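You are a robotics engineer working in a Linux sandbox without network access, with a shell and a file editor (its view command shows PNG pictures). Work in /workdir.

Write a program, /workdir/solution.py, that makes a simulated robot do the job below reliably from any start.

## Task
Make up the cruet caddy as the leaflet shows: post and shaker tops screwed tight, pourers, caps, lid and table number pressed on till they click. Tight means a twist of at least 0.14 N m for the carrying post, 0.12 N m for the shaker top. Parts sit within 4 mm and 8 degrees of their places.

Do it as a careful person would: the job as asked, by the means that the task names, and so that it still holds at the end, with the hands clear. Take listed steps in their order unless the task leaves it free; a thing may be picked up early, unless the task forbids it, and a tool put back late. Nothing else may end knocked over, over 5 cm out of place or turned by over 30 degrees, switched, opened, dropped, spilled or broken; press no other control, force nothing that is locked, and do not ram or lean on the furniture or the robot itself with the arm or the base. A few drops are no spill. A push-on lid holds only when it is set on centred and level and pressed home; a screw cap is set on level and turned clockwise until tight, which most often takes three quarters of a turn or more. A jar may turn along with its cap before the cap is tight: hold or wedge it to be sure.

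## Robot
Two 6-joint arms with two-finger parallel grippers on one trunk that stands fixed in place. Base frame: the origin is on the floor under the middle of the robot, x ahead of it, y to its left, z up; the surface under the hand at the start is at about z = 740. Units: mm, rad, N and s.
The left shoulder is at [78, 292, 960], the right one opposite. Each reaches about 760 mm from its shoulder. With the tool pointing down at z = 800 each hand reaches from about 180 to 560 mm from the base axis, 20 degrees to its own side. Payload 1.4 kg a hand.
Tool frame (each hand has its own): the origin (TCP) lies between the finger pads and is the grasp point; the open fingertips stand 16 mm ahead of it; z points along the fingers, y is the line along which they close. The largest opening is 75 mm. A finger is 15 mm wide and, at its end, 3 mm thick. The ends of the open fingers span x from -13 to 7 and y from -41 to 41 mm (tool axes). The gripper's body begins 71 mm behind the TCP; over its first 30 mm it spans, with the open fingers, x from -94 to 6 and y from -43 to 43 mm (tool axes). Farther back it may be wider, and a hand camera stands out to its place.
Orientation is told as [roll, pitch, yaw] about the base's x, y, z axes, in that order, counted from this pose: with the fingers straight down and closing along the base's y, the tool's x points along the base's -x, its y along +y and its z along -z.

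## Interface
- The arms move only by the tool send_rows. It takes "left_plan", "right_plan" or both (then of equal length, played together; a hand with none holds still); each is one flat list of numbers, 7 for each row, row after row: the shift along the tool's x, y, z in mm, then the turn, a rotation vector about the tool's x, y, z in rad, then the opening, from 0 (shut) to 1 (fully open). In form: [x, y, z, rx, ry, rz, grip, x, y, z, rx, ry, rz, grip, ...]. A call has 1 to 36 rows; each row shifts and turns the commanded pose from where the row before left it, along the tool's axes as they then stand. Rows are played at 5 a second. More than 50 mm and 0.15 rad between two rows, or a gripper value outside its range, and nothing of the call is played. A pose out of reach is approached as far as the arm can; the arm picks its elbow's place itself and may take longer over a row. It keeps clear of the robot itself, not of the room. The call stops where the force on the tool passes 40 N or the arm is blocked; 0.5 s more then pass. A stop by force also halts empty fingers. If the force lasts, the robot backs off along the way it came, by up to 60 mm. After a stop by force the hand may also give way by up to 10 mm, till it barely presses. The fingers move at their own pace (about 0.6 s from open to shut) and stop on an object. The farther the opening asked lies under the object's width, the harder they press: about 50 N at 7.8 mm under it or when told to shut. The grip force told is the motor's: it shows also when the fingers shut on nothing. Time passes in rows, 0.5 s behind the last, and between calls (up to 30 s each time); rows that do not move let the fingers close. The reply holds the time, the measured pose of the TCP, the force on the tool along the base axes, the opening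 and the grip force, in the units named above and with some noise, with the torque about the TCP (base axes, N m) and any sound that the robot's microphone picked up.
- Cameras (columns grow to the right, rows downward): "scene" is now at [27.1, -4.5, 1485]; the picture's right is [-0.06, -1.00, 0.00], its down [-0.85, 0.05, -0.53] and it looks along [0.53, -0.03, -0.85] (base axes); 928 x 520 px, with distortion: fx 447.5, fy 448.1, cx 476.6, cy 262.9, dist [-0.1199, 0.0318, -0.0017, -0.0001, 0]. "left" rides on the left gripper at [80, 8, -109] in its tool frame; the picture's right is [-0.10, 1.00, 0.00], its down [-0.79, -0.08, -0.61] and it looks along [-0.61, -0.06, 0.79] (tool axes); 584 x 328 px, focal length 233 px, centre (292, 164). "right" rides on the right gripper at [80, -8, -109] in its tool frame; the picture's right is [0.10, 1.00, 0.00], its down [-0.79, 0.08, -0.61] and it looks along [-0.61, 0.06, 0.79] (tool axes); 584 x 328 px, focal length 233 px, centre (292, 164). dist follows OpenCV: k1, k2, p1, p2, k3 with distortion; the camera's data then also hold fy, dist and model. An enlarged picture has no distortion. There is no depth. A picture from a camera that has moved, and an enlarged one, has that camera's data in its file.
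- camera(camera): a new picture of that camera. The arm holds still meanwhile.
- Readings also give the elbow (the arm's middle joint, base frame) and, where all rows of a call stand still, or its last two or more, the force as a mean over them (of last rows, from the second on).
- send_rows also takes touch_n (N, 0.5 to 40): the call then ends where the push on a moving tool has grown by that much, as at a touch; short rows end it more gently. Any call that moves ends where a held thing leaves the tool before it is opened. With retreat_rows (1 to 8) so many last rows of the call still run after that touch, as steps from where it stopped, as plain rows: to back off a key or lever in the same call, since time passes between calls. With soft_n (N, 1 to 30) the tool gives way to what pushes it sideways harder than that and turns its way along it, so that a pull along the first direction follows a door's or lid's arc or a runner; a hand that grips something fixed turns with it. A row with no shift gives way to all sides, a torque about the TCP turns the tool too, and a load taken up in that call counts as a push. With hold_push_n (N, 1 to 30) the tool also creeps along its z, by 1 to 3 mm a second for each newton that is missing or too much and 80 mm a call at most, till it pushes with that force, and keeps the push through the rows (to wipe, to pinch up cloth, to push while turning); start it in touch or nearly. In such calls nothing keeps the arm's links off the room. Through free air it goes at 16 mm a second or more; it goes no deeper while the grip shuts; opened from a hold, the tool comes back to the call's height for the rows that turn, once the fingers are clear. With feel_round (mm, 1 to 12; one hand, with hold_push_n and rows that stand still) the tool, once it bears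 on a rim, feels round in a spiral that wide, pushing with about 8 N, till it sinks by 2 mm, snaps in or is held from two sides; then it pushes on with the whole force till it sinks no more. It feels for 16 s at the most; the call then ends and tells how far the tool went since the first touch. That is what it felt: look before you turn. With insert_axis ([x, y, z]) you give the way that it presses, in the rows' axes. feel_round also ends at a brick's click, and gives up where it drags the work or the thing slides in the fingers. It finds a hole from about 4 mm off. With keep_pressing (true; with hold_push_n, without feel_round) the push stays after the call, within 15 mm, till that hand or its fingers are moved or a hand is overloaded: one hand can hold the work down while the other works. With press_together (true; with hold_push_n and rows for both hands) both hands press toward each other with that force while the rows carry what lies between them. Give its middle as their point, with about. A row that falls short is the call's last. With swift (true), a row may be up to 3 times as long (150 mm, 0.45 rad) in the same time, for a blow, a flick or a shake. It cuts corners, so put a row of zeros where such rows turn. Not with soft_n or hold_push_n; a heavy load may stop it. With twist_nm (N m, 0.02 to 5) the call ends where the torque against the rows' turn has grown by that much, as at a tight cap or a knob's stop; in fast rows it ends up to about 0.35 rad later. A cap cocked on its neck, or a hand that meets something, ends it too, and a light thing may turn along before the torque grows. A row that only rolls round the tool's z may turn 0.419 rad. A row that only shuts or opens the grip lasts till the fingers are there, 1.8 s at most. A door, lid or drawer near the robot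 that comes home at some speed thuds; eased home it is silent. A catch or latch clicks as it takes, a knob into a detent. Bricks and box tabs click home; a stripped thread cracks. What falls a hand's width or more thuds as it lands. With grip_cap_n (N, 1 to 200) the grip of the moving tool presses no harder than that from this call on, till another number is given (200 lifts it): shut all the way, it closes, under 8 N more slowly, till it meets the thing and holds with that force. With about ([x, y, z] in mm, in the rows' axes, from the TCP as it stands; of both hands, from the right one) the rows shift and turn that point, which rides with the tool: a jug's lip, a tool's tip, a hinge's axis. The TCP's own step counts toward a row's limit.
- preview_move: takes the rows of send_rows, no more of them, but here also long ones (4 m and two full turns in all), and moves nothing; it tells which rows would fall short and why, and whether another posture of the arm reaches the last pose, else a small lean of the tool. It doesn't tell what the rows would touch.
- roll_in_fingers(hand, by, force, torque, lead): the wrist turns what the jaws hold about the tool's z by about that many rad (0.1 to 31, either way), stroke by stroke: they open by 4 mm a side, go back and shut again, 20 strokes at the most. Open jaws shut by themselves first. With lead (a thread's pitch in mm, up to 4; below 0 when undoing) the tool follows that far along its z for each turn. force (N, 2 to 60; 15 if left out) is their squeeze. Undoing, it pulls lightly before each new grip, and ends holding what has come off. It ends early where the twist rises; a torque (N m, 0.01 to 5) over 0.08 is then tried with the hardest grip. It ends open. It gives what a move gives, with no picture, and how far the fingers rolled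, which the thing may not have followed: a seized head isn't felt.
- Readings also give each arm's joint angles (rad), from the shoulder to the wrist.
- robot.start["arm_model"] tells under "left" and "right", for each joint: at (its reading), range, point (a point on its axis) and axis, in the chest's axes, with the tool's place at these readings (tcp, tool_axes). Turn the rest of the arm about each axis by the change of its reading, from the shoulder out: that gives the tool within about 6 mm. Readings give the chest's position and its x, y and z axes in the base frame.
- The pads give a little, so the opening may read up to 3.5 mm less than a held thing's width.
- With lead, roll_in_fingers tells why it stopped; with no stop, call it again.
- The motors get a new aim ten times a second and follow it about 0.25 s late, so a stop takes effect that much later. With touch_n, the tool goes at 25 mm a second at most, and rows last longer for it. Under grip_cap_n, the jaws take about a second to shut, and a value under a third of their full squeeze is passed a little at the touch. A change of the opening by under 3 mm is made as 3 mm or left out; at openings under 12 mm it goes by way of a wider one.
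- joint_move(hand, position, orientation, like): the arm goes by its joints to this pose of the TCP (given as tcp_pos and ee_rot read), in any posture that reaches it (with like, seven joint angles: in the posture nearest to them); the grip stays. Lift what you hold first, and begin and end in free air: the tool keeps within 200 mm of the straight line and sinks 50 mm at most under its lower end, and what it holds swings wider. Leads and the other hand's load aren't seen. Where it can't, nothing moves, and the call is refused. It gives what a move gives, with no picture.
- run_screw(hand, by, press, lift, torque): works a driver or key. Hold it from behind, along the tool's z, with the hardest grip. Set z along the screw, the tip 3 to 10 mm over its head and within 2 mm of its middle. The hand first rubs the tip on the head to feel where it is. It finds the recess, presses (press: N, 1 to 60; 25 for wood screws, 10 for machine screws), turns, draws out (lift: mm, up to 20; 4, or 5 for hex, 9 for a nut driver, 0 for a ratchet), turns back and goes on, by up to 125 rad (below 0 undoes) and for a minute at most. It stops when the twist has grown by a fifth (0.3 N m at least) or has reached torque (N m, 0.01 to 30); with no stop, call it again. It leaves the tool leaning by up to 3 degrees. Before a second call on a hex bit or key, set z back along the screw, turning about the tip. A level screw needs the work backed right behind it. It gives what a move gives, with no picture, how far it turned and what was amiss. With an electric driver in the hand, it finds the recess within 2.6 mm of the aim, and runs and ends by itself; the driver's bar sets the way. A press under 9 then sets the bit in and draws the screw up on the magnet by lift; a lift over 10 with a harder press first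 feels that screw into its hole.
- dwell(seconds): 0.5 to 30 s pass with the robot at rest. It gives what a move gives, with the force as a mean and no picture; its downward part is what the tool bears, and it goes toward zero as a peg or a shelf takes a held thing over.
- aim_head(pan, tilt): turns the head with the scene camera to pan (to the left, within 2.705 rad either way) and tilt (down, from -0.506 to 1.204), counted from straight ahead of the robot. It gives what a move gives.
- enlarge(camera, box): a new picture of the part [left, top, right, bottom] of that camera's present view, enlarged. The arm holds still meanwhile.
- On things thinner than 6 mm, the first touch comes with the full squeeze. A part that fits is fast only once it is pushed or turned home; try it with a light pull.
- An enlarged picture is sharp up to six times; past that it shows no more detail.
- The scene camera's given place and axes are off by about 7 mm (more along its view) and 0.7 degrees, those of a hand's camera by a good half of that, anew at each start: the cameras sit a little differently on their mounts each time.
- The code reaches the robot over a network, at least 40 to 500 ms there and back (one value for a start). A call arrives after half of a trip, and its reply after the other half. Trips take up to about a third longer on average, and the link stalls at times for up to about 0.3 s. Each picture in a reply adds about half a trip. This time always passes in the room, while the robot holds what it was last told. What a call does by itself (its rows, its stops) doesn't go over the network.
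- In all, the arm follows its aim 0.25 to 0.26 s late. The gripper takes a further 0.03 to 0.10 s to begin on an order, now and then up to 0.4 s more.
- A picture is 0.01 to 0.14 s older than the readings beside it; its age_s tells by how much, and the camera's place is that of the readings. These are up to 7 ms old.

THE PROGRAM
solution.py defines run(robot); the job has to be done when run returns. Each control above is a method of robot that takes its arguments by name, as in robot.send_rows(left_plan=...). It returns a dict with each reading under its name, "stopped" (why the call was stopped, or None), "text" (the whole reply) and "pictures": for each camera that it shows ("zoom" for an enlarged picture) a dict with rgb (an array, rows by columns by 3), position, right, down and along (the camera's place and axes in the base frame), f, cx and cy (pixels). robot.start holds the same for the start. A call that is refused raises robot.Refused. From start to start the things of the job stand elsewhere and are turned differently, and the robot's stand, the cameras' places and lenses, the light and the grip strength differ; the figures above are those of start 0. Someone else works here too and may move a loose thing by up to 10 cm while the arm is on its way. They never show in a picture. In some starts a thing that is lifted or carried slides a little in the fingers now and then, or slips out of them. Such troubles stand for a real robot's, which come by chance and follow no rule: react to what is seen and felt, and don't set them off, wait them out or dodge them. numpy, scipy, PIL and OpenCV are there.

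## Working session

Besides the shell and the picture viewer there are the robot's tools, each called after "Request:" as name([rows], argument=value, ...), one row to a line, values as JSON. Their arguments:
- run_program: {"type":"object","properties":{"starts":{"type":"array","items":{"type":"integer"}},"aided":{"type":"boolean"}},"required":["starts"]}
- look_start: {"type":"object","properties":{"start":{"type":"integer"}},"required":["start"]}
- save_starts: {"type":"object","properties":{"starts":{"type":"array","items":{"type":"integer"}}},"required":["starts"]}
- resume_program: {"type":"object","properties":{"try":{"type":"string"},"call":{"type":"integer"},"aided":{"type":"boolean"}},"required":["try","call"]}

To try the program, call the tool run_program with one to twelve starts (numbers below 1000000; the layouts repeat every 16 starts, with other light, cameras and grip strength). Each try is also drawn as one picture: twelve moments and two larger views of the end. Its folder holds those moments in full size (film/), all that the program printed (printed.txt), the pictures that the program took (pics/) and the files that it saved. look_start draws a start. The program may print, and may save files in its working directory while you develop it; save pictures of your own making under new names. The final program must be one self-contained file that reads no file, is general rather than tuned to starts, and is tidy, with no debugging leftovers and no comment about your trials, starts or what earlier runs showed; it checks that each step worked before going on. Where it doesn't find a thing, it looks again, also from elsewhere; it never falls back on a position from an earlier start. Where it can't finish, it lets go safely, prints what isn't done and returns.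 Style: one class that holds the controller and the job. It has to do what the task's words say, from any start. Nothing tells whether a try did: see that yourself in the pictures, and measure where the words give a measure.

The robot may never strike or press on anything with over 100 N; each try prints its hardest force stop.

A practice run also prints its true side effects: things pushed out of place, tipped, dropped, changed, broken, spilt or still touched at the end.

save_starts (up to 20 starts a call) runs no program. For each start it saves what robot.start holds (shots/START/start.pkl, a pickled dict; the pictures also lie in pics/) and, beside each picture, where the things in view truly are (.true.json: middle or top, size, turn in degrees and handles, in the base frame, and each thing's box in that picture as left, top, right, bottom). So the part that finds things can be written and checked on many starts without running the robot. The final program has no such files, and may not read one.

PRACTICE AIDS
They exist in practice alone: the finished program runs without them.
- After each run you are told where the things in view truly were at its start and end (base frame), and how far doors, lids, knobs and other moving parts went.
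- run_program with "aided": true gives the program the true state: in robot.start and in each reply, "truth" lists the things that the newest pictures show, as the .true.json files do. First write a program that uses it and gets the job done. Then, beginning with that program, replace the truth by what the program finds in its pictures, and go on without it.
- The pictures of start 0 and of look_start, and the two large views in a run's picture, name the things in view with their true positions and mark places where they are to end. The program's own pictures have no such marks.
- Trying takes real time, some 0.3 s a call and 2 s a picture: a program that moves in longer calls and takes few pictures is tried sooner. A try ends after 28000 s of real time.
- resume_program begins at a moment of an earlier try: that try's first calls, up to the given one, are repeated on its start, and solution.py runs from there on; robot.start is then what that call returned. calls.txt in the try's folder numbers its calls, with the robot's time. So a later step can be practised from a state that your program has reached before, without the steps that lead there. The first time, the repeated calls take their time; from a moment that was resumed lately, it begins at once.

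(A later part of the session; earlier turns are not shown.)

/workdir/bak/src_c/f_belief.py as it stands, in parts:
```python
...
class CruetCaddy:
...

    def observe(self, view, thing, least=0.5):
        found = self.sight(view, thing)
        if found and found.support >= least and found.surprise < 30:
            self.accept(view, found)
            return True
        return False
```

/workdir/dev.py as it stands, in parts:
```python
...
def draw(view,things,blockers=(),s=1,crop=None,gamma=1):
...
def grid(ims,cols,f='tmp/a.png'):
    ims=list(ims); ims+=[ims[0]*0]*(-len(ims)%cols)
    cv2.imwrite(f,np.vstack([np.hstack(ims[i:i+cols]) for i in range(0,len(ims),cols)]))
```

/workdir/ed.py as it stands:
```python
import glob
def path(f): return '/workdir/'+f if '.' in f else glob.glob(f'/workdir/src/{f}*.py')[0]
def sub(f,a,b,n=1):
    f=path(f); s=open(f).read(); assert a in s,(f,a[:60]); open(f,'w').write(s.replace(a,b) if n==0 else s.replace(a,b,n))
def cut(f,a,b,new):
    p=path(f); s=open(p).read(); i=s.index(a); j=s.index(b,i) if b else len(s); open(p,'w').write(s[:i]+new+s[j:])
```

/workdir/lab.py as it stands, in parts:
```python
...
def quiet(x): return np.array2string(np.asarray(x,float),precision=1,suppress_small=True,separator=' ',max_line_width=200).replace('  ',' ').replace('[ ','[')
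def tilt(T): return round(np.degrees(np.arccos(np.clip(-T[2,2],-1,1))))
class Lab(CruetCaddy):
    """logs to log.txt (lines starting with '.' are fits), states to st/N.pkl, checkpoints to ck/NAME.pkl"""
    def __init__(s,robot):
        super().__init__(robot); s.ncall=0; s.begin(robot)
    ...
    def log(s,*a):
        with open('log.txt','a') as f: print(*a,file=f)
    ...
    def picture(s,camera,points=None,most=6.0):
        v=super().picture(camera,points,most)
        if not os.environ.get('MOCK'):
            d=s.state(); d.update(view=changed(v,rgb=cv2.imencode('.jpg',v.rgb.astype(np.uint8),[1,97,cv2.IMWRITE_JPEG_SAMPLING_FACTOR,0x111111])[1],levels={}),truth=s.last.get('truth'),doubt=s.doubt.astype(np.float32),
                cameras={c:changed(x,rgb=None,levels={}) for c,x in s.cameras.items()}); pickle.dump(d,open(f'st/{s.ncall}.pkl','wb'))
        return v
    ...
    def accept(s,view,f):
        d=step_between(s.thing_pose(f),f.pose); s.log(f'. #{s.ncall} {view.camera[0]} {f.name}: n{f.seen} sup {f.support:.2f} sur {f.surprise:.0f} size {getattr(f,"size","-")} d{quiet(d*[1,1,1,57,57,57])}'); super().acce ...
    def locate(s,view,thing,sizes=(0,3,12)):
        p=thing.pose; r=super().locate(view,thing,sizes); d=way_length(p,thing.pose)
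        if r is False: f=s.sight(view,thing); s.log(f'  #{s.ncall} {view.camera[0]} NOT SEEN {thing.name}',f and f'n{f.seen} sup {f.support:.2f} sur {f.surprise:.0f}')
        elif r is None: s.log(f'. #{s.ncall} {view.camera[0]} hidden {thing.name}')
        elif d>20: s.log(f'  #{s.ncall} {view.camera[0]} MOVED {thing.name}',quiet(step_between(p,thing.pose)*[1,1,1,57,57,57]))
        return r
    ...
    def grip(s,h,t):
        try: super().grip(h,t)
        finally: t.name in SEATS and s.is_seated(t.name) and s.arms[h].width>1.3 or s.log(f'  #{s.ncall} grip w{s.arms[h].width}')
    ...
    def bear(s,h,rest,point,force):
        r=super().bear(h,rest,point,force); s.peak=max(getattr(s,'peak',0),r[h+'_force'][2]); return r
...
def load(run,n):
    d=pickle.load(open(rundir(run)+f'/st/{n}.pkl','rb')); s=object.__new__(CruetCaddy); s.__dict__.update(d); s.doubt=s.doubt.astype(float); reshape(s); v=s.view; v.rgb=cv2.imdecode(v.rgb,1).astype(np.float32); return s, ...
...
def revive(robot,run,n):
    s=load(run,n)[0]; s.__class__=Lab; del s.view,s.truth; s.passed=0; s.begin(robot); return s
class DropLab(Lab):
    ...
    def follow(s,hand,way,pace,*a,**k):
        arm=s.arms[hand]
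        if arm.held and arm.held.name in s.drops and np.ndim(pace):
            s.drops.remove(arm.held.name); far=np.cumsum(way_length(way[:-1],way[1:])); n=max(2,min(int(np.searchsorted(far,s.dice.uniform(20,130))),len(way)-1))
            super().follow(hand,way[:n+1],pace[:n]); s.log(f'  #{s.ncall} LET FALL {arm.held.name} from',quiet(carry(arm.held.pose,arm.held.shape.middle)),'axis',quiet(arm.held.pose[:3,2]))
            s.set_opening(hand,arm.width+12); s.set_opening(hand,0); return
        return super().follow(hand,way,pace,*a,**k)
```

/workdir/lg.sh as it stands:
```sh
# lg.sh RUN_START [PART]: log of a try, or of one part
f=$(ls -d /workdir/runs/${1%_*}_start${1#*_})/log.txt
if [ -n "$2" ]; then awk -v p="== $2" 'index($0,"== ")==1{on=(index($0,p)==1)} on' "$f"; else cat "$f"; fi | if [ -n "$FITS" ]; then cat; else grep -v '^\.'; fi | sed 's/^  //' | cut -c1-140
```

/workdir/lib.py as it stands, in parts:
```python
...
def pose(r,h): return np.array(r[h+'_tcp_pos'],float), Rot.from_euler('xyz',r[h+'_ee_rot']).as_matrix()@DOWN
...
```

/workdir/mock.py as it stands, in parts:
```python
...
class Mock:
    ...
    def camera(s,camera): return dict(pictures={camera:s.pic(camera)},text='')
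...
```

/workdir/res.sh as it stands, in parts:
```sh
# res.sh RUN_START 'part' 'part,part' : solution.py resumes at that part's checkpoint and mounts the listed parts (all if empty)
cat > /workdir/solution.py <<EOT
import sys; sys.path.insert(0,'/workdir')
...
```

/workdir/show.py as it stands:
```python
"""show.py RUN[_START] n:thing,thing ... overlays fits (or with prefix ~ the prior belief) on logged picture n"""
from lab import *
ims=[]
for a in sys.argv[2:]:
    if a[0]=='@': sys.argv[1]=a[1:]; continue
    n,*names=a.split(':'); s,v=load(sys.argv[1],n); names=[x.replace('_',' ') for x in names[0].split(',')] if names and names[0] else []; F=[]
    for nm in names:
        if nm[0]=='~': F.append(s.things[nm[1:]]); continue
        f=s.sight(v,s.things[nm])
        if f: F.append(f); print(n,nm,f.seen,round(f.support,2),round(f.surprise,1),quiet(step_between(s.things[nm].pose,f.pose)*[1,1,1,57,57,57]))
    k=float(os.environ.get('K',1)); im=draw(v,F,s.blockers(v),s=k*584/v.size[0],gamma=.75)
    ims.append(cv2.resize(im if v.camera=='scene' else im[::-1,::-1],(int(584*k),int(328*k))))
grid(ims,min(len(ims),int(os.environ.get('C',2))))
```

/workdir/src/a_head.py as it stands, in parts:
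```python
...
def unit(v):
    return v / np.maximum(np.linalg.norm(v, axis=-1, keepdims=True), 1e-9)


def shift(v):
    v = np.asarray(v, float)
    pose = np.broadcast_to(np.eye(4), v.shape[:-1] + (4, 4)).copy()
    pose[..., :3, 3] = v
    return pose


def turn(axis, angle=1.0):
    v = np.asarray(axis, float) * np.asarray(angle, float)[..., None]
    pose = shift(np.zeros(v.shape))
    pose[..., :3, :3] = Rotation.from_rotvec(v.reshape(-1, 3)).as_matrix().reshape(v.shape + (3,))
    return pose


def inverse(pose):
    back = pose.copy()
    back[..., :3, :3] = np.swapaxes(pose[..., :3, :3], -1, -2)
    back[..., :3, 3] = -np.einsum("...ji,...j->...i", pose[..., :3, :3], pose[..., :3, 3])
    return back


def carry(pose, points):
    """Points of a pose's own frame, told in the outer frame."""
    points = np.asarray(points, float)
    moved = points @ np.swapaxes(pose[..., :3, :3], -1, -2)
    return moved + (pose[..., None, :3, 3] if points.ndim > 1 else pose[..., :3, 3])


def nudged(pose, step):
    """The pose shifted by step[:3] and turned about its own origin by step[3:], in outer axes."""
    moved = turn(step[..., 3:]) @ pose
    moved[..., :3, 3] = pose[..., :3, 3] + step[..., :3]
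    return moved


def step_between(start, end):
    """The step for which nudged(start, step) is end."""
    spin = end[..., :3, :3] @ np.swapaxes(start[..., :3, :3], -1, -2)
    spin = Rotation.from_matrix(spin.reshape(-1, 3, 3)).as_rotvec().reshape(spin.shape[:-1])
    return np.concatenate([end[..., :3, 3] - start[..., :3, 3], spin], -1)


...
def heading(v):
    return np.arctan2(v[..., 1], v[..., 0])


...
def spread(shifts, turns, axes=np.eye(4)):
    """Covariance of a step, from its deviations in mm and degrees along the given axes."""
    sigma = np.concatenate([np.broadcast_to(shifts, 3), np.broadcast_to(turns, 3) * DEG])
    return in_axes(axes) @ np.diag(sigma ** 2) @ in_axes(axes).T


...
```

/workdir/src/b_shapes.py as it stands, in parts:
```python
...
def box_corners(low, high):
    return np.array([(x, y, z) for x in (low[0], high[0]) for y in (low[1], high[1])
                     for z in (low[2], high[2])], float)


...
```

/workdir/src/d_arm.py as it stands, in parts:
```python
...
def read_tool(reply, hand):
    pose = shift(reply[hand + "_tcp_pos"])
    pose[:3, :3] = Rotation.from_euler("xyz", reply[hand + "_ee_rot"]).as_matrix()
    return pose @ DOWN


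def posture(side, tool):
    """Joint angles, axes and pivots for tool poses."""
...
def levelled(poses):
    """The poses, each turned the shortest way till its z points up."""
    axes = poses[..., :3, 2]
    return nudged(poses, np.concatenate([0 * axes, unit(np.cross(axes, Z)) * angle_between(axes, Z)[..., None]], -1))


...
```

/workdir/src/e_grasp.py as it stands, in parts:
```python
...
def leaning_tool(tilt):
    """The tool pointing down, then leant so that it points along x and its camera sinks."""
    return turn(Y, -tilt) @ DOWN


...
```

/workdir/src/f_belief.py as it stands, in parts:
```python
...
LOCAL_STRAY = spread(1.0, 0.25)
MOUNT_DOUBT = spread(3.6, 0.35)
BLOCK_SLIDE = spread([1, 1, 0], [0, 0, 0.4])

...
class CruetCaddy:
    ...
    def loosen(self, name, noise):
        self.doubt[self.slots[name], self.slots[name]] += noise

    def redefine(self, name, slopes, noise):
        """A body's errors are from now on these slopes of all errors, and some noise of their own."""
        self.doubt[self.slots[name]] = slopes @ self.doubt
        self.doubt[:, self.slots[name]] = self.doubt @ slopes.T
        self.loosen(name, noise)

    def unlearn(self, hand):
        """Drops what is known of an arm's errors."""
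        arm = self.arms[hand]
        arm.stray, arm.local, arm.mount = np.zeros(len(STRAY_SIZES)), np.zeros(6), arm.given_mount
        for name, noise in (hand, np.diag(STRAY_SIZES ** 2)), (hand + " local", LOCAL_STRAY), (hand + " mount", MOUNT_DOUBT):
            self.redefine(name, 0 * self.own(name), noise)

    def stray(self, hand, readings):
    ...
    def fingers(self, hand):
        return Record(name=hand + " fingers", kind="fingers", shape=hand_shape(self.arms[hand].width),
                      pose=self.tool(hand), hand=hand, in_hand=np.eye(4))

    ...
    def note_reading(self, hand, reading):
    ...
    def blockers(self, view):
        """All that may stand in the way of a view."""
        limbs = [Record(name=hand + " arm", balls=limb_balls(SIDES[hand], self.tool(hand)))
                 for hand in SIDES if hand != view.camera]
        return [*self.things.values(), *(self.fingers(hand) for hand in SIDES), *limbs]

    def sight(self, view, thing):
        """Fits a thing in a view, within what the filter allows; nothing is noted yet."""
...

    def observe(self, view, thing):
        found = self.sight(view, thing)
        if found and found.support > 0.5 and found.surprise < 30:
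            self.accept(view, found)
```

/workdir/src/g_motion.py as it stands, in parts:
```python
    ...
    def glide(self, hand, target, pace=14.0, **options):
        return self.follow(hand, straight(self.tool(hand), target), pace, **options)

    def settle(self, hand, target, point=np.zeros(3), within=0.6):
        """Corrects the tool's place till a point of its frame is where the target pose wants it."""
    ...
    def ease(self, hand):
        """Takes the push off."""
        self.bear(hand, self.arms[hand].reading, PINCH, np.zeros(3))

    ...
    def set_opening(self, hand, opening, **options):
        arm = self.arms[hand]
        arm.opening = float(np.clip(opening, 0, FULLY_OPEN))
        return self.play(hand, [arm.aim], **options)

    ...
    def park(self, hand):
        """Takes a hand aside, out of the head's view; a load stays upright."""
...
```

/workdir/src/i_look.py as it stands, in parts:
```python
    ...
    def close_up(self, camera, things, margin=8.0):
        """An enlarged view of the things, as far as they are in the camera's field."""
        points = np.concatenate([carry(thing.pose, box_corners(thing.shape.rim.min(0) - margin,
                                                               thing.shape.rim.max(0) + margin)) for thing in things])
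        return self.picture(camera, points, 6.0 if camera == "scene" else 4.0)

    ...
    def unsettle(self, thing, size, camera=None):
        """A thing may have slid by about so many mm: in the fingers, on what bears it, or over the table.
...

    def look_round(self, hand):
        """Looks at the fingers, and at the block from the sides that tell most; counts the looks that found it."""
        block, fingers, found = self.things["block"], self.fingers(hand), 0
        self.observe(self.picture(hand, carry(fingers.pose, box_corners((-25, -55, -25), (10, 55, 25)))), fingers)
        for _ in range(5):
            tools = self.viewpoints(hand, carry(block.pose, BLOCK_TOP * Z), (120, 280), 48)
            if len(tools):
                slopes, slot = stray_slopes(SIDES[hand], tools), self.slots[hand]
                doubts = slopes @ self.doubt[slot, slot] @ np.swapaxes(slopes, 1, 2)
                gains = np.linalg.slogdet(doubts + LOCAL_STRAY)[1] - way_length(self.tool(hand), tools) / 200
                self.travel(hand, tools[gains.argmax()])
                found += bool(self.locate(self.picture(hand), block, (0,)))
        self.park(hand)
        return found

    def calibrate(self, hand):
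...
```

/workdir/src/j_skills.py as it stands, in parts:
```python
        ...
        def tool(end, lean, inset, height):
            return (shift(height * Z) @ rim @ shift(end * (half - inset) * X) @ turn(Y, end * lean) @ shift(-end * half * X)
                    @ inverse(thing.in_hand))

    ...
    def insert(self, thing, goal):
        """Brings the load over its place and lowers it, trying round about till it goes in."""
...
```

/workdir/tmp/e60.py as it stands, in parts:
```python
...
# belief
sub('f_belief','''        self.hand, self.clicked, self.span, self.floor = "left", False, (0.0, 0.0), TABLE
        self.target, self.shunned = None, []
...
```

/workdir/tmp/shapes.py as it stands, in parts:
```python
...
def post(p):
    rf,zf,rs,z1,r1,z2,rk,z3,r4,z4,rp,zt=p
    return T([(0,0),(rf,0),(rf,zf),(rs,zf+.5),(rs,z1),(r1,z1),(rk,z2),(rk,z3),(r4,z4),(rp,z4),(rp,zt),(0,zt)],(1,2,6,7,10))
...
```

Request:
resume_program(try="052_start80", call=1335, aided=true)

```text
start 80: the program ran to its end; ended at 2371 s after 398 calls; force stops 0; side effects: none; picture: runs/060_start80/film.png
truly, at the start (base frame, mm): cruet caddy block middle [440.0, 117.0, 761.0], turned -3.0 degrees; ceramic oil cruet middle [513.0, 350.0, 796.0], turned -136.0 degrees; ceramic vinegar cruet middle [651.0, 146.0, 796.0], turned 83.0 degrees; salt shaker middle [507.0, 520.0, 771.0], turned -100.0 degrees; pepper shaker middle [668.0, 269.0, 771.0], turned -124.0 degrees; toothpick pot middle [326.0, 256.0, 774.0], turned 72.0 degrees; napkin pack middle [679.0, 76.0, 782.0], turned -168.0 degrees; tapas menu middle [675.0, -120.0, 806.0], turned -117.0 degrees; carrying post middle [557.0, -383.0, 818.0], turned -91.0 degrees; table number middle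 [333.0, -435.0, 752.0], turned 167.0 degrees; steel pourer middle [480.0, -51.0, 751.0], turned -61.0 degrees; pourer cap middle [489.0, -239.0, 747.0], turned 79.0 degrees; steel pourer middle [662.0, -255.0, 751.0], turned 69.0 degrees; pourer cap middle [344.0, -281.0, 747.0], turned 25.0 degrees; shaker top middle [517.0, 242.0, 749.0], turned -98.0 degrees; shaker top middle [339.0, 440.0, 749.0], turned 41.0 degrees
truly, at the end (base frame, mm): cruet caddy block middle [439.0, 118.0, 761.0], turned -2.0 degrees; ceramic oil cruet middle [365.0, 128.0, 808.0], turned 166.0 degrees; ceramic vinegar cruet middle [516.0, 123.0, 808.0], turned 25.0 degrees; salt shaker middle [363.0, 67.0, 783.0], turned -135.0 degrees; pepper shaker middle [512.0, 59.0, 783.0], turned -176.0 degrees; toothpick pot middle [438.0, 63.0, 786.0], turned -12.0 degrees; napkin pack middle [386.0, 182.0, 794.0], turned 178.0 degrees; tapas menu middle [500.0, 171.0, 814.0], turned 178.0 degrees; carrying post middle [440.0, 126.0, 844.0], turned -30.0 degrees; table number middle [440.0, 126.0, 919.0], turned -73.0 degrees; steel pourer middle [516.0, 123.0, 878.0], turned -134.0 degrees; pourer cap middle [365.0, 128.0, 901.0], turned -152.0 degrees; steel pourer middle [365.0, 128.0, 878.0], turned -108.0 degrees; pourer cap middle [516.0, 123.0, 901.0], turned -118.0 degrees; shaker top middle [512.0, 59.0, 811.0], turned -32.0 degrees; shaker top middle [339.0, 440.0, 749.0], turned 41.0 degrees
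top 1: the fingers missed the top 1
the pepper does not sit in its place
top 1: the fingers missed the top 1
the pepper does not sit in its place
```

```bash
cd /workdir; ./lg.sh 060_80 | cut -c1-130 | head -50
```

```text
#1334 RECOVER the fingers missed the top 1
#1339 s MOVED pepper [0.5 -0.6  0.6 -12.8 -0.3 -0.4]
#1352 inspected pepper off[0.7 -1.  3.1] 13deg true-est[1.6 2.1 0.3] tilt 14
#1352 RECOVER the pepper does not sit in its place
== pepper #1355 clock 1878 real 22
#1362 move pepper cost 8.3 right place  from[509.9 55. ] tilt 36 z38
#1366 scan right: found [] missing ['pepper']
#1374 grip w35.1
#1377 move pepper cost 0.9 right place  
#1390 witness at 406 angle 86
#1413 lowered left 0.4 F[-0.8, -0.6, 3.7] off[0.6 0.8 -1.6] 0deg tilt 50
#1420 inspected pepper off[0.3 0.7 -0.5] 2deg true-est[2. 2.5 0.2] tilt 0
#1420 arc right 90deg tilt 40
#1438 twist 0.2 f12 to 185  M0.04 F[-3.7, -2.3, 18.5]
#1449 twist 0.2 f12 to 275  M0.06 F[-4.1, -3.0, 18.5]
#1461 twist 0.2 f12 to 365  M0.06 F[-4.3, -3.5, 17.9]
#1474 twist 0.2 f12 to 454  M0.08 F[-4.9, -3.8, 20.4]
#1483 twist 0.2 f12 to 545  M0.12 F[-3.3, -3.8, 17.9]
#1495 twist 0.2 f12 to 635  M0.06 F[-2.5, 0.6, 20.3]
#1507 twist 0.2 f17 to 723  M0.16 F[-0.2, -8.1, 24.3]
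#1519 twist 0.2 f17 to 724 TIGHT M-0.03 F[-4.3, -4.7, 6.5]
#1525 r MOVED top 1 [-2.  0.7 0.1 0.1 -7.2 -0.1]
#1532 RECOVER the fingers missed the top 1
#1536 s NOT SEEN pepper n313 sup 0.41 sur 28
#1539 s MOVED pepper [1.9 -2.2  0.8 -18.7 -4.3 -2.1]
#1549 inspected pepper off[0.4 -2.4 6.9] 19deg true-est[2.4 2.6 -0.6] tilt 20
#1549 RECOVER the pepper does not sit in its place
== pepper #1552 clock 2152 real 245
#1559 move pepper cost 12.3 right place  from[510.9 54.8] tilt 50 z38
#1563 scan right: found [] missing ['pepper']
#1570 grip w34.5
#1573 move pepper cost 2.9 right place  
#1586 witness at 361 angle 101
#1608 lowered left 4.8 F[-9.0, -6.4, 15.8] off[0.6 0.5 -1.1] 1deg tilt 70
#1615 inspected pepper off[0.6 -0. -0.9] 0deg true-est[2.3 2.1 0.6] tilt 0
#1615 arc right 95deg tilt 48
#1636 twist 0.2 f17 to 734 TIGHT M-0.08 F[-5.0, -5.2, 3.9]
#1648 twist 0.2 f17 to 828  M0.31 F[7.4, -8.6, 18.7]
#1660 twist 0.2 f17 to 831 TIGHT M-0.05 F[3.7, -1.2, 5.2]
#1670 twist 0.2 f17 to 924  M0.31 F[3.0, -8.7, 22.7]
#1684 twist 0.2 f17 to 932 TIGHT M-0.03 F[-5.7, -3.9, 3.5]
#1698 twist 0.2 f17 to 948 TIGHT M0.0 F[-2.2, -2.1, 3.3]
#1705 r MOVED top 1 [1.9 -1.3 -0.9 1.  4.1 7.3]
#1706 inspected top 1 off[-2.4 -0.3 -5.1] 0deg true-est[1.6 1.3 -0.6] tilt 0
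['top 2', 'lid']
```

```bash
cd /workdir; rm -rf runs/060*/pics; FITS=1 ./lg.sh 060_80 | awk '{n=$0; sub(/^[. ]*#/,"",n); n=n+0} n>1495&&n<1534' | grep -v hidden | cut -c1-130; cat > tmp/t.py <<'EOT'
from lab import *
import glob
N=sorted(int(f.split('/')[-1][:-4]) for f in glob.glob('runs/060_start80/st/*.pkl'))
for n in N:
    if 1480<n<1537:
        s,v=load('060_80',n); a=s.arms['right']; P=posture(-1,a.reading); t=s.things.get('top 1')
        print(n,v.camera[0],quiet(a.reading[:3,3]),'q',quiet(P.angles*57.3),round(P.stretch),'w',a.width,t and quiet((inverse(s.tool('right'))@t.pose@shift(12.5*Z))[:3,3]),'loc',quiet(a.local*[1,1,1,57,57,57]),quiet(step_between(a.given_mount,a.mount)[:3]))
EOT
./py tmp/t.py; sed -n '1,3p;1520,1537p' runs/060_start80/calls.txt | tr '\n' ';'; K=1.3 C=2 ./py show.py 060_80 1500:top_1,pepper,~top_1 1525:top_1,pepper,~top_1
```

```text
. #1501 r top 1: n242 sup 0.77 sur 1 size 0 d[0.5 -0.8 0.3 0.3 0.4 0. ]
#1507 twist 0.2 f17 to 723  M0.16 F[-0.2, -8.1, 24.3]
. #1513 r top 1: n242 sup 0.70 sur 2 size 0 d[-2.2 0.7 -0.4 0.5 -0.2 -0.2]
#1519 twist 0.2 f17 to 724 TIGHT M-0.03 F[-4.3, -4.7, 6.5]
. #1524 r block: n179 sup 0.84 sur 2 size 0 d[1.5 0.6 0.7 0.2 0.1 -0.3]
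. #1525 r top 1: n233 sup 0.75 sur 8 size 3 d[-3.3 1.7 0.1 0.1 -7.4 -0.1]
#1525 r MOVED top 1 [-2.  0.7 0.1 0.1 -7.2 -0.1]
#1532 RECOVER the fingers missed the top 1
1488 r [518.2 43.2 822.1] q [-31.5 62.6 48.5 46.1 119.7 50.1] 493 w 44.7 [1.9 -0.4 11. ] loc [0. 0. -0. 0. -0. -0.] [-7.2 -2.6 5.2]
1489 r [518.1 43.2 822.1] q [-31.5 62.5 48.5 46.1 119.7 50.1] 493 w 44.7 [1.9 -0.5 11. ] loc [0. 0. -0. 0. -0. -0.] [-7.2 -2.6 5.2]
1500 r [517.6 42.8 820.7] q [-31.4 62.9 48.2 46.3 120.  49.8] 493 w 45.0 [1. -1.1 11. ] loc [-0. -0. -0. 0. 0. 0.] [-7.2 -2.6 5.2]
1501 r [517.6 42.8 820.7] q [-31.4 62.9 48.2 46.3 120.  49.8] 493 w 45.0 [1. -1.1 11. ] loc [-0. -0. -0. 0. 0. 0.] [-7.2 -2.6 5.2]
1512 r [516.7 42.3 818.5] q [-31.5 62.3 49.9 45. 119.8 49.5] 491 w 45.0 [-0.3 -2.4 10. ] loc [-0. 0. -0. -0. -0. 0.] [-7.2 -2.6 5.2]
1513 r [516.7 42.3 818.5] q [-31.5 62.3 49.9 45. 119.8 49.5] 491 w 45.0 [-0.3 -2.4 10. ] loc [-0. 0. -0. -0. -0. 0.] [-7.2 -2.6 5.2]
1524 r [508.7 40.7 812.1] q [-31.7 63.  49.4 47. 119.9 50. ] 492 w 45.0 [-6.8 -8.2 5.9] loc [0.5 -0.1 0.1 -0.  0. -0. ] [-7.2 -2.6 5.2]
1525 r [508.7 40.7 812.1] q [-31.7 63.  49.4 47. 119.9 50. ] 491 w 45.0 [-6.9 -8.8 5.8] loc [0.4 -0.1 -0.2 -0.2 -0.1 0. ] [-7.2 -2.6 5.2]
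1536 s [134. -562.9 1015. ] q [73.2 9.9 85.8 83.9 87.9 -1.1] 418 w 44.7 [588.3 489.4 144.9] loc [0. -0. -0. -0. -0. 0.] [-7.2 -2.6 5.2]
1 3.8 s send_rows;2 8.4 s send_rows;3 9.6 s aim_head;1520 2105.2 s send_rows;1521 2106.4 s send_rows;1522 2107.6 s dwell;1523 2108.4 s send_rows;1524 2109.4 s send_rows;1525 2110.3 s send_rows;1526 2111.4 s dwell;1527 2111.6 s camera;1528 2111.9 s enlarge;1529 2113.1 s send_rows;1530 2113.9 s send_rows;1531 2114.7 s send_rows;1532 2115.6 s send_rows;1533 2116.4 s send_rows;1534 2117.9 s send_rows;1535 2119.1 s send_rows;1536 2120.4 s send_rows;1537 2127.5 s send_rows;1500 top 1 112 0.71 1.1 [0.5 -1.5 0.5 0.3 0.5 -0. ]
1500 pepper 112 0.82 1.3 [1.8 1.5 0.1 0.1 0.1 0.3]
1525 top 1 210 0.47 3.2 [-1.6 -1.1 0.6 -0.6 -0.1 -0. ]
1525 pepper 267 0.66 22.3 [-1.4 -0.6 1.5 0.2 -1.5 -0.3]
```

```bash
cd /workdir; cat > solution.py <<'EOT'
import sys; sys.path.insert(0,'/workdir')
from lab import *
class L(Lab):
    on=False
    def call(s,c,**k):
        r=super().call(c,**k); a=s.arms['right']
        if s.on and 'right_force' in r: print(c[:5],quiet(step_between(s.ref,a.reading)*[1,1,1,57,57,57]),'F',r['right_force'],'w',a.width,(r['stopped'] or '')[:230]*s.txt)
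        return r
def run(robot):
    s=revive(robot,'052_80',1332); s.__class__=L; h='right'; a=s.arms[h]; s.note_reading(h,read_tool(robot.start,h)); a.aim=nudged(a.reading,np.array([1,.5,1,0,0,0])); t=s.things['top 1']; s.txt=1
    grasp=inverse(levelled(t.pose))@s.tool(h)
    for mode in 0,1:
        s.locate(s.close_up(h,[t],15),t,(3,)); T=levelled(t.pose)@shift(12.5*Z)@turn(Z,heading(grasp[:3,2]))@leaning_tool(40*DEG)@shift(-8*Z); s.glide(h,T,4.); s.settle(h,T,PINCH,.9); s.ref=a.reading; s.on=True
        s.grip(h,t); force=-16*Z+5*unit((s.things['block'].pose[:3,3]-t.pose[:3,3])*[1,1,0]); s.bear(h,a.reading,PINCH,force)
        way=shift(t.pose[:3,3])@turn(Z,np.linspace(0,-.5,9))@shift(-t.pose[:3,3])@s.tool(h); s.follow(h,way,8.,force,twist_nm=.02); s.txt=0
        if mode: s.call('joint_move',hand=h,position=s.last['right_tcp_pos'],orientation=s.last['right_ee_rot'],like=s.last['right_joint angles']); a.aim=a.reading
        s.ease(h); s.set_opening(h,45); s.call('dwell',seconds=.5); s.on=False; a.aim=a.reading; print()
EOT
```

```text
(no output)
```

Request:
resume_program(try="052_start80", call=1335, aided=true)

```text
start 80: the program crashed; ended at 1851 s after 8 calls; force stops 0; side effects: none; picture: runs/061_start80/film.png
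truly, at the start (base frame, mm): cruet caddy block middle [440.0, 117.0, 761.0], turned -3.0 degrees; ceramic oil cruet middle [513.0, 350.0, 796.0], turned -136.0 degrees; ceramic vinegar cruet middle [651.0, 146.0, 796.0], turned 83.0 degrees; salt shaker middle [507.0, 520.0, 771.0], turned -100.0 degrees; pepper shaker middle [668.0, 269.0, 771.0], turned -124.0 degrees; toothpick pot middle [326.0, 256.0, 774.0], turned 72.0 degrees; napkin pack middle [679.0, 76.0, 782.0], turned -168.0 degrees; tapas menu middle [675.0, -120.0, 806.0], turned -117.0 degrees; carrying post middle [557.0, -383.0, 818.0], turned -91.0 degrees; table number middle [333.0, -435.0, 752.0], turned 167.0 degrees; steel pourer middle [480.0, -51.0, 751.0], turned -61.0 degrees; pourer cap middle [489.0, -239.0, 747.0], turned 79.0 degrees; steel pourer middle [662.0, -255.0, 751.0], turned 69.0 degrees; pourer cap middle [344.0, -281.0, 747.0], turned 25.0 degrees; shaker top middle [517.0, 242.0, 749.0], turned -98.0 degrees; shaker top middle [339.0, 440.0, 749.0], turned 41.0 degrees
truly, at the end (base frame, mm): cruet caddy block middle [440.0, 116.0, 761.0], turned -2.0 degrees; ceramic oil cruet middle [365.0, 126.0, 808.0], turned 166.0 degrees; ceramic vinegar cruet middle [516.0, 122.0, 808.0], turned 25.0 degrees; salt shaker middle [363.0, 65.0, 783.0], turned -138.0 degrees; pepper shaker middle [512.0, 65.0, 786.0], turned 99.0 degrees; toothpick pot middle [439.0, 62.0, 786.0], turned -12.0 degrees; napkin pack middle [386.0, 180.0, 794.0], turned 177.0 degrees; tapas menu middle [500.0, 170.0, 814.0], turned 178.0 degrees; carrying post middle [440.0, 124.0, 844.0], turned -31.0 degrees; table number middle [440.0, 124.0, 919.0], turned -73.0 degrees; steel pourer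 middle [516.0, 122.0, 878.0], turned -134.0 degrees; pourer cap middle [365.0, 126.0, 901.0], turned -152.0 degrees; steel pourer middle [365.0, 126.0, 878.0], turned -108.0 degrees; pourer cap middle [516.0, 122.0, 901.0], turned -118.0 degrees; shaker top middle [514.0, 73.0, 818.0], turned 152.0 degrees; shaker top middle [339.0, 440.0, 749.0], turned 41.0 degrees
send_ [2.6 0.8 3.7 0.4 -0.8 0. ] F [0.4, -2.2, 2.4] w 0.0 
send_ [1.1 0.1 2.3 0.4 -0.3 0. ] F [-1.2, -0.8, 0.4] w 44.7 
Traceback (most recent call last):
  File "solution.py", line 14, in run
    s.grip(h,t); force=-16*Z+5*unit((s.things['block'].pose[:3,3]-t.pose[:3,3])*[1,1,0]); s.bear(h,a.reading,PINCH,force)
    ~~~~~~^^^^^
  File "/workdir/lab.py", line 66, in grip
    try: super().grip(h,t)
         ~~~~~~~~~~~~^^^^^
  File "src", line 2045, in grip
dev.Setback: the fingers missed the top 1
```

```bash
cd /workdir; cat show.py | head -20; FITS=1 ./lg.sh 052_80 | grep -n "fingers" | head; for r in 052_start82 052_start62 052_start63 052_start88 052_start87 052_start54 052_start81; do grep -h "fingers:" runs/$r/log.txt | cut -c1-100; done
```

```text
"""show.py RUN[_START] n:thing,thing ... overlays fits (or with prefix ~ the prior belief) on logged picture n"""
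from lab import *
ims=[]
for a in sys.argv[2:]:
    if a[0]=='@': sys.argv[1]=a[1:]; continue
    n,*names=a.split(':'); s,v=load(sys.argv[1],n); names=[x.replace('_',' ') for x in names[0].split(',')] if names and names[0] else []; F=[]
    for nm in names:
        if nm[0]=='~': F.append(s.things[nm[1:]]); continue
        f=s.sight(v,s.things[nm])
        if f: F.append(f); print(n,nm,f.seen,round(f.support,2),round(f.surprise,1),quiet(step_between(s.things[nm].pose,f.pose)*[1,1,1,57,57,57]))
    k=float(os.environ.get('K',1)); im=draw(v,F,s.blockers(v),s=k*584/v.size[0],gamma=.75)
    ims.append(cv2.resize(im if v.camera=='scene' else im[::-1,::-1],(int(584*k),int(328*k))))
grid(ims,min(len(ims),int(os.environ.get('C',2))))
23:. #17 l left fingers: n61 sup 0.97 sur 11 size - d[3.5 -5.5 9.8 0. -0.1 -0.2]
30:. #30 r right fingers: n64 sup 0.50 sur 4 size - d[-2.6 6.1 3.2 0.2 0.1 0.1]
120:#215 RECOVER the number slipped out of the fingers
262:#434 RECOVER the napkins slipped out of the fingers
427:#737 RECOVER the pourer 1 slipped out of the fingers
530:#933 RECOVER the fingers missed the cap 2
587:#1044 RECOVER the pepper slipped out of the fingers
639:#1143 RECOVER the salt slipped out of the fingers
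741:#1337 RECOVER the fingers missed the top 1
789:. #1414 r right fingers: n72 sup 0.65 sur 18 size - d[-1.4 10.9 9.9 0.1 0.3 0.2]
. #23 l left fingers: n64 sup 0.90 sur 3 size - d[-3.8 4.9 -1.1 0.1 0.1 0. ]
. #36 r right fingers: n64 sup 0.94 sur 5 size - d[-2.  7.2 3.1 0. -0.1 -0.1]
. #14 l left fingers: n64 sup 0.97 sur 2 size - d[-2.6 -4.2 -2.  0. -0.1 0. ]
. #27 r right fingers: n64 sup 0.95 sur 0 size - d[0.9 1.9 -0.3 -0.1 0.  0.1]
. #1409 r right fingers: n67 sup 0.62 sur 4 size - d[2.8 -2.6 -4.3 -0.1 -0.5 0. ]
. #23 l left fingers: n64 sup 0.98 sur 2 size - d[0.1 -3.6 3.4 0.1 0.1 -0.2]
. #36 r right fingers: n64 sup 0.95 sur 1 size - d[-0.9 0.9 -1.1 0. -0.2 -0.1]
. #23 l left fingers: n62 sup 0.93 sur 9 size - d[1.3 -5.3 9.  0.1 0.1 -0.2]
. #36 r right fingers: n64 sup 0.94 sur 2 size - d[1.6 1.  4.1 0.1 -0. -0.1]
. #23 l left fingers: n64 sup 0.90 sur 2 size - d[-0.3 -3.3 4. -0.  0.1 -0.1]
. #36 r right fingers: n64 sup 0.98 sur 2 size - d[-1.5 -1.5 1.9 -0.2 0.3 0.2]
. #1562 r right fingers: n66 sup 0.96 sur 2 size - d[-1.5 -1.6 1.8 -0.2 0.3 0.2]
. #2027 l left fingers: n72 sup 0.92 sur 2 size - d[-0.3 -3.4 4.3 0. -0. -0.1]
. #14 l left fingers: n64 sup 0.98 sur 1 size - d[2.5 -0.3 0.7 -0. -0.1 0. ]
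. #27 r right fingers: n63 sup 0.94 sur 5 size - d[-5.  5.2 3.4 -0.  0. -0.1]
. #382 l left fingers: n64 sup 0.98 sur 1 size - d[2.5 -0.3 0.8 -0. -0.1 0. ]
. #14 l left fingers: n61 sup 0.90 sur 14 size - d[1.4 -8.7 9.6 -0.2 -0.2 0.1]
. #27 r right fingers: n64 sup 0.98 sur 2 size - d[-2.3 -1.9 -3.5 0. -0.2 -0.2]
. #313 l left fingers: n61 sup 0.90 sur 14 size - d[1.4 -8.7 9.7 -0.2 -0.2 0.1]
. #773 l left fingers: n61 sup 0.89 sur 14 size - d[1.4 -8.7 9.6 -0.2 -0.2 0.1]
```

```bash
cd /workdir; cat runs/0[45]*/log.txt | grep "fingers:" | awk '{print $8}' | sort | uniq -c | awk '{printf "%s:%s ",$2,$1}'; echo; grep "fingers:" runs/0[45]*/log.txt | awk '$8<0.85' | cut -c6-110; cat > tmp/t.py <<'EOT'
from lab import *
ims=[]
for run,n,h in ('052_80',30,'right'),('052_80',1414,'right'),('052_62',1409,'right'),('052_62',27,'right'):
    s,v=load(run,n); F=s.fingers(h); f=s.sight(v,F); print(run,n,s.arms[h].width,f.support,quiet(step_between(F.pose,f.pose)[:3]@F.pose[:3,:3]))
    ims.append(cv2.resize(draw(v,[f],s.blockers(v),s=1.3*584/v.size[0],gamma=.6)[::-1,::-1],(759,426)))
grid(ims,2)
EOT
./py tmp/t.py; sed -n '/^def find/,/^def [a-z]*(/p' src/c_vision.py | head -60
```

```text
0.50:1 0.54:1 0.62:1 0.63:1 0.65:2 0.66:1 0.67:2 0.89:1 0.90:5 0.91:2 0.92:6 0.93:6 0.94:5 0.95:10 0.96:6 0.97:6 0.98:10 
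048_start38/log.txt:. #669 r right fingers: n84 sup 0.67 sur 3 size - d[0.9 -1.6 -2.6 0.1 -0.6 -0.1]
048_start38/log.txt:. #717 r right fingers: n84 sup 0.67 sur 4 size - d[1. -2.1 -3.3 0. -0.6 -0. ]
051_start64/log.txt:. #1028 l left fingers: n84 sup 0.65 sur 5 size - d[1.4 6.6 -3.5 0.3 -0.3 0. ]
051_start64/log.txt:. #1066 l left fingers: n84 sup 0.66 sur 5 size - d[1.5 6.5 -3.5 0.3 -0.3 0. ]
052_start62/log.txt:. #1409 r right fingers: n67 sup 0.62 sur 4 size - d[2.8 -2.6 -4.3 -0.1 -0.5 0. ]
052_start80/log.txt:. #30 r right fingers: n64 sup 0.50 sur 4 size - d[-2.6 6.1 3.2 0.2 0.1 0.1]
052_start80/log.txt:. #1414 r right fingers: n72 sup 0.65 sur 18 size - d[-1.4 10.9 9.9 0.1 0.3 0.2]
052_start80/log.txt:. #1773 r right fingers: n72 sup 0.63 sur 17 size - d[-1.4 10.9 9.5 0.1 0.4 0.2]
059_start80/log.txt:. #1964 r right fingers: n70 sup 0.54 sur 3 size - d[-1.6 5.5 1.4 0.1 0.3 0.2]
052_80 30 75.0 0.5105441128438057 [6.6 -0.9 -3.3]
052_80 1414 44.7 0.5325657933282366 [5.8 0.3 -2.1]
052_62 1409 0.0 0.6149703134027581 [-3.3 2.  4.3]
052_62 27 74.9 0.9463662173117176 [1.6 1.4 0.2]
def find(view, thing, blockers):
    """The best fit of a thing in a view, or None where it is out of sight."""
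    poses, reach = guesses(view, thing, blockers)
    fits = [fit(view, thing, blockers, pose, reach) for pose in poses]
    return max(fits, key=lambda found: found.support - 0.004 * found.surprise, default=None)


def resting(kind, way=STANDING):
```

View /workdir/tmp/a.png

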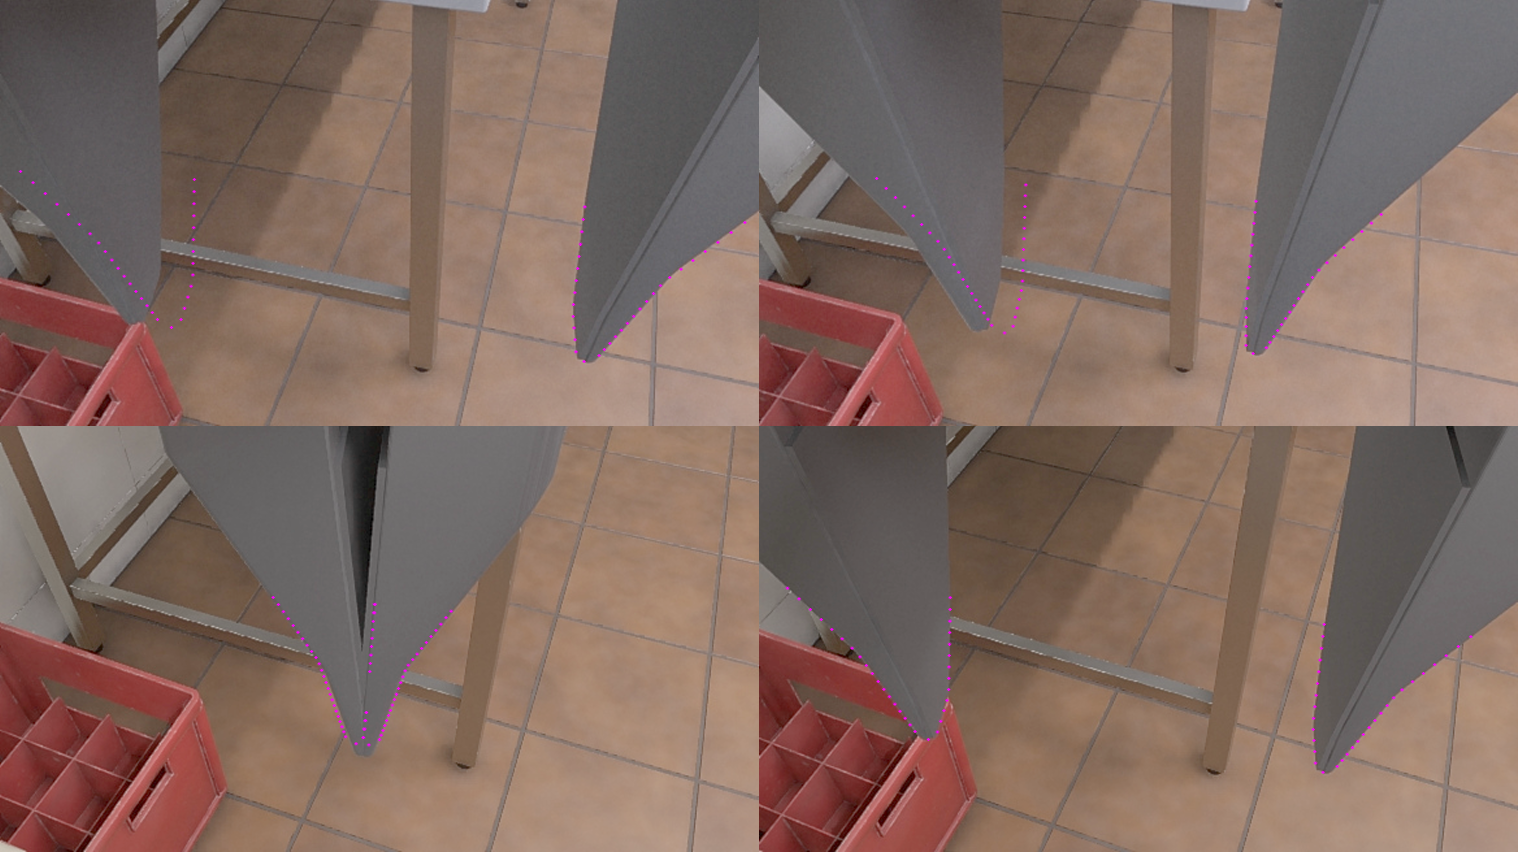

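```bash
cd /workdir; sed -n '/^def shape_doubt/,/^def find/p' src/c_vision.py
```

```text
def shape_doubt(view, thing):
    """How far off a fit may be because the shape is not exact: mostly along the line of sight."""
    middle = shift(carry(thing.pose, thing.shape.middle))
    ray, radius = middle[:3, 3] - view.pose[:3, 3], thing.shape.radius
    doubt = spread(0.15, 0.15 / radius / DEG)
    doubt[:3, :3] += np.outer(ray, ray) * (0.15 / radius + (1.8 / radius) ** 2) ** 2
    return lever(middle, thing.pose) @ doubt @ lever(middle, thing.pose).T


def shrunk(view, factor):
    """The view at a smaller size, with maps of how clear an edge is for eight directions of its normal."""
    if factor not in view.levels:
        small = view.rgb if factor == 1 else cv2.resize(view.rgb, None, fx=1 / factor, fy=1 / factor, interpolation=cv2.INTER_AREA)
        xx, xy, yy = products = np.zeros((3, *small.shape[:2]), np.float32)
        for channel in range(3):
            smooth = cv2.GaussianBlur(small[..., channel], (0, 0), 0.9)
            gx, gy = (cv2.Sobel(smooth, -1, *way, scale=1 / 8) for way in ((1, 0), (0, 1)))
            for total, (one, other) in zip(products, ((gx, gx), (gx, gy), (gy, gy))):
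                total += cv2.GaussianBlur(one * other, (0, 0), 0.8)
        maps = (np.maximum(((xx - yy) * cosine + 2 * xy * sine) / (xx + yy + float(view.faint) ** 2), 0)
                for cosine, sine in turn(Z, np.arange(8) * np.pi / 4)[:, :2, 0].tolist())
        view.levels[factor] = changed(
            view, rgb=small, f=view.f / factor, centre=view.centre / factor, size=np.array(small.shape[1::-1]),
            edges=[(255 * cv2.GaussianBlur(aligned ** 2, (0, 0), 0.8)).round().astype(np.uint8) for aligned in maps])
    return view.levels[factor]


def mean_over(maps, layers, pixels, reach):
    """Mean of the maps' values at the pixels, for each shift of them up to reach."""
    total = np.zeros((2 * reach + 1, 2 * reach + 1), np.float32)
    for layer, (u, v) in zip(layers, pixels.astype(int)):
        top, left = max(v - reach, 0), max(u - reach, 0)
        part = maps[layer][top:max(v + reach + 1, 0), left:max(u + reach + 1, 0)]
        row, column = top - v + reach, left - u + reach
        total[row:row + part.shape[0], column:column + part.shape[1]] += part
    return total / max(len(pixels), 1)


def edge_scores(view, pixels, normals, reach):
    return mean_over(view.edges, np.round(heading(normals) * 8 / np.pi).astype(int) % 8, pixels, reach) / 255


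def guesses(view, thing, blockers):
    """Likely poses of a thing within its spread, and how many pixels off they may still be."""
    local, pixels, normals = contour(view, thing, blockers)
    if len(local) < 8:
        return [], 0
    points = carry(thing.pose, local)
    slopes = pixel_slopes(view, thing, points, normals)
    if np.mean(np.sum(slopes @ thing.spread * slopes, -1)) < 1.5 ** 2:
        return [thing.pose], 5
    sliding = pixel_slopes(view, thing, np.tile(points.mean(0), (2, 1)), np.eye(2))
    firmness = np.linalg.inv(sliding @ thing.spread @ sliding.T + 0.01 * np.eye(2))
    gain = thing.spread @ sliding.T @ firmness
    sizes, ways = np.linalg.eigh(thing.spread - gain @ sliding @ thing.spread)
    ways = ways * np.sqrt(np.maximum(sizes, 0))
    _, sizes, mixes = np.linalg.svd(slopes @ ways / np.sqrt(len(local)), full_matrices=False)
    factor = int(np.clip(min(max(sizes[0] / 3, view.f / project(view, points[0])[1] / 1.5), pixels.std(0).max() / 9), 1, 4))
    small = shrunk(view, factor)
    reach = int(min(3.5 / np.sqrt(np.linalg.eigvalsh(firmness)[0]) / factor + 2, 150))
    shifts = factor * np.stack(np.meshgrid(*[np.arange(-reach, reach + 1)] * 2), -1)
    counts = np.minimum(np.round(1.1 * sizes[:3] / factor), (6, 2, 1)).astype(int)
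    found = []
    for amounts in product(*[np.linspace(-2.5, 2.5, 2 * count + 1) if count else [0] for count in counts]):
        if np.dot(amounts, amounts) < 9:
            pose = nudged(thing.pose, ways @ mixes[:3].T @ amounts)
            _, pixels, normals = contour(small, changed(thing, pose=pose), blockers, 3.0)
            score = edge_scores(small, pixels, normals, reach)
            score -= 0.006 * (np.sum(shifts @ firmness * shifts, -1) + np.dot(amounts, amounts))
            peaks = np.where(score == maximum_filter(score, 7), score, -1).ravel()
            found += [(peaks[i], nudged(pose, gain @ shifts.reshape(-1, 2)[i])) for i in np.argsort(-peaks)[:3]]
    found.sort(key=lambda candidate: -candidate[0])
    return [pose for score, pose in found[:4] if score > 0.7 * found[0][0]], 3 + 3 * factor


def find(view, thing, blockers):
```

```bash
cd /workdir; cat > tmp/t.py <<'EOT'
from lab import *
import re
E=[];seen=set()
for f in sorted(glob.glob('runs/0[45]*/log.txt')):
    run=f.split('/')[1].replace('start','')
    for n,h in re.findall(r'#(\d+) . (left|right) fingers: n6[0-4]',open(f).read())[:2]:
        if int(n)>100 or (run[4:],h) in seen or not os.path.exists(f'{f[:-8]}/st/{n}.pkl'): continue
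        seen.add((run[4:],h)); s,v=load(run,n); a=s.arms[h]; sl=s.slots[h+' mount']; s.doubt[sl,sl]=spread([3,3,8],.35,a.mount)
        F=s.fingers(h); g=s.sight(v,F); s.accept(v,g); e=(inverse(a.given_mount)@a.mount)[:3,3]; E.append(e)
        if g.support<.89 or abs(e[2])>11: print(run,h,round(g.support,2),round(g.surprise),quiet(e))
E=np.array(E); print(len(E),quiet(E.mean(0)),quiet(E.std(0)),quiet(np.abs(E).max(0)))
EOT
./py tmp/t.py
```

```text
048_61 left 0.96 3 [-0.6 -1.9 13.5]
051_76 left 0.92 5 [-4.  2.3 -11.2]
052_80 right 0.93 6 [-2.5 1.1 18.1]
052_81 left 0.9 5 [3.9 0. 12.4]
48 [0.2 0.1 2.3] [2.3 2.3 5.5] [4.8 5.1 18.1]
```

```bash
cd /workdir; cat > tmp/e62.py <<'EOT'
from ed import *
sub('f_belief','MOUNT_DOUBT = spread(3.6, 0.35)\n','')
sub('f_belief','''        for name, noise in (hand, np.diag(STRAY_SIZES ** 2)), (hand + " local", LOCAL_STRAY), (hand + " mount", MOUNT_DOUBT):
            self.redefine(name, 0 * self.own(name), noise)
''','''        noises = np.diag(STRAY_SIZES ** 2), LOCAL_STRAY, spread([2.7, 2.7, 8], 0.35, arm.mount)
        for name, noise in zip((hand, hand + " local", hand + " mount"), noises):
            self.redefine(name, 0 * self.own(name), noise)
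''')
sub('f_belief','''    def observe(self, view, thing):
        found = self.sight(view, thing)
        if found and found.support > 0.5 and found.surprise < 30:
            self.accept(view, found)
''','''    def observe(self, view, thing, least=0.5):
        """Corrects the filter by a thing if enough of its outline is found, and tells whether it is."""
        found = self.sight(view, thing)
        clear = bool(found and found.support > least and found.surprise < 30)
        if clear:
            self.accept(view, found)
        return clear
''')
cut('i_look','    def look_round(self, hand):','        for _ in range(5):','''    def see_fingers(self, hand):
        """Learns from the open fingers where the hand's camera sits; tells whether they were seen clearly."""
        fingers = self.fingers(hand)
        view = self.picture(hand, carry(fingers.pose, box_corners((-25, -60, -25), (10, 60, 25))))
        return self.observe(view, fingers, 0.76)

    def look_round(self, hand):
        """Looks at the fingers, and at the block from the sides that tell most; counts the looks that are of use."""
        self.set_opening(hand, FULLY_OPEN)
        block, mounted, found = self.things["block"], self.see_fingers(hand), 0
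''')
sub('i_look','''                found += bool(self.locate(self.picture(hand), block, (0,)))
        self.park(hand)
        return found
''','''                mounted = mounted or self.see_fingers(hand)
                found += bool(self.locate(self.picture(hand), block, (0,)))
        self.park(hand)
        return found * mounted
''')
EOT
python3 -c "import sys; sys.path.insert(0,'/workdir'); exec(open('tmp/e62.py').read())"; sed -n '/def look_round/,/def calibrate/p' src/i_look.py | head -8
cat > tmp/t.py <<'EOT'
from lab import *
E=[]
for d in sorted(glob.glob('runs/0[45]*/ck/post.pkl')):
    s=pickle.load(open(d,'rb')); E.append(s['scene_error']*[1,1,1,57,57,57])
E=np.array(E); print(len(E),quiet(E.mean(0)),quiet(E.std(0)),quiet(np.abs(E).max(0)))
EOT
./py tmp/t.py
python3 - <<'EOT'
s=open('/workdir/solution.py').read()
s=s.replace("    grasp=inverse","    sl=s.slots['right mount']; a.mount=a.given_mount@shift([-2.5,1.1,18.1]); s.loosen('right local',9*LOCAL_STRAY); s.unsettle(t,8); s.locate(s.close_up(h,[t],15),t,(0,3))\n    grasp=inverse")
open('/workdir/solution.py','w').write(s)
EOT
```

```text
    def look_round(self, hand):
        """Looks at the fingers, and at the block from the sides that tell most; counts the looks that are of use."""
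        self.set_opening(hand, FULLY_OPEN)
        block, mounted, found = self.things["block"], self.see_fingers(hand), 0
        for _ in range(5):
            tools = self.viewpoints(hand, carry(block.pose, BLOCK_TOP * Z), (120, 280), 48)
            if len(tools):
                slopes, slot = stray_slopes(SIDES[hand], tools), self.slots[hand]
23 [1.7 1.1 -3.3 0. -0.1 0.1] [2.2 3.5 6.7 0.3 0.2 0.3] [7.3 8.4 18.4 0.7 0.6 0.6]
```

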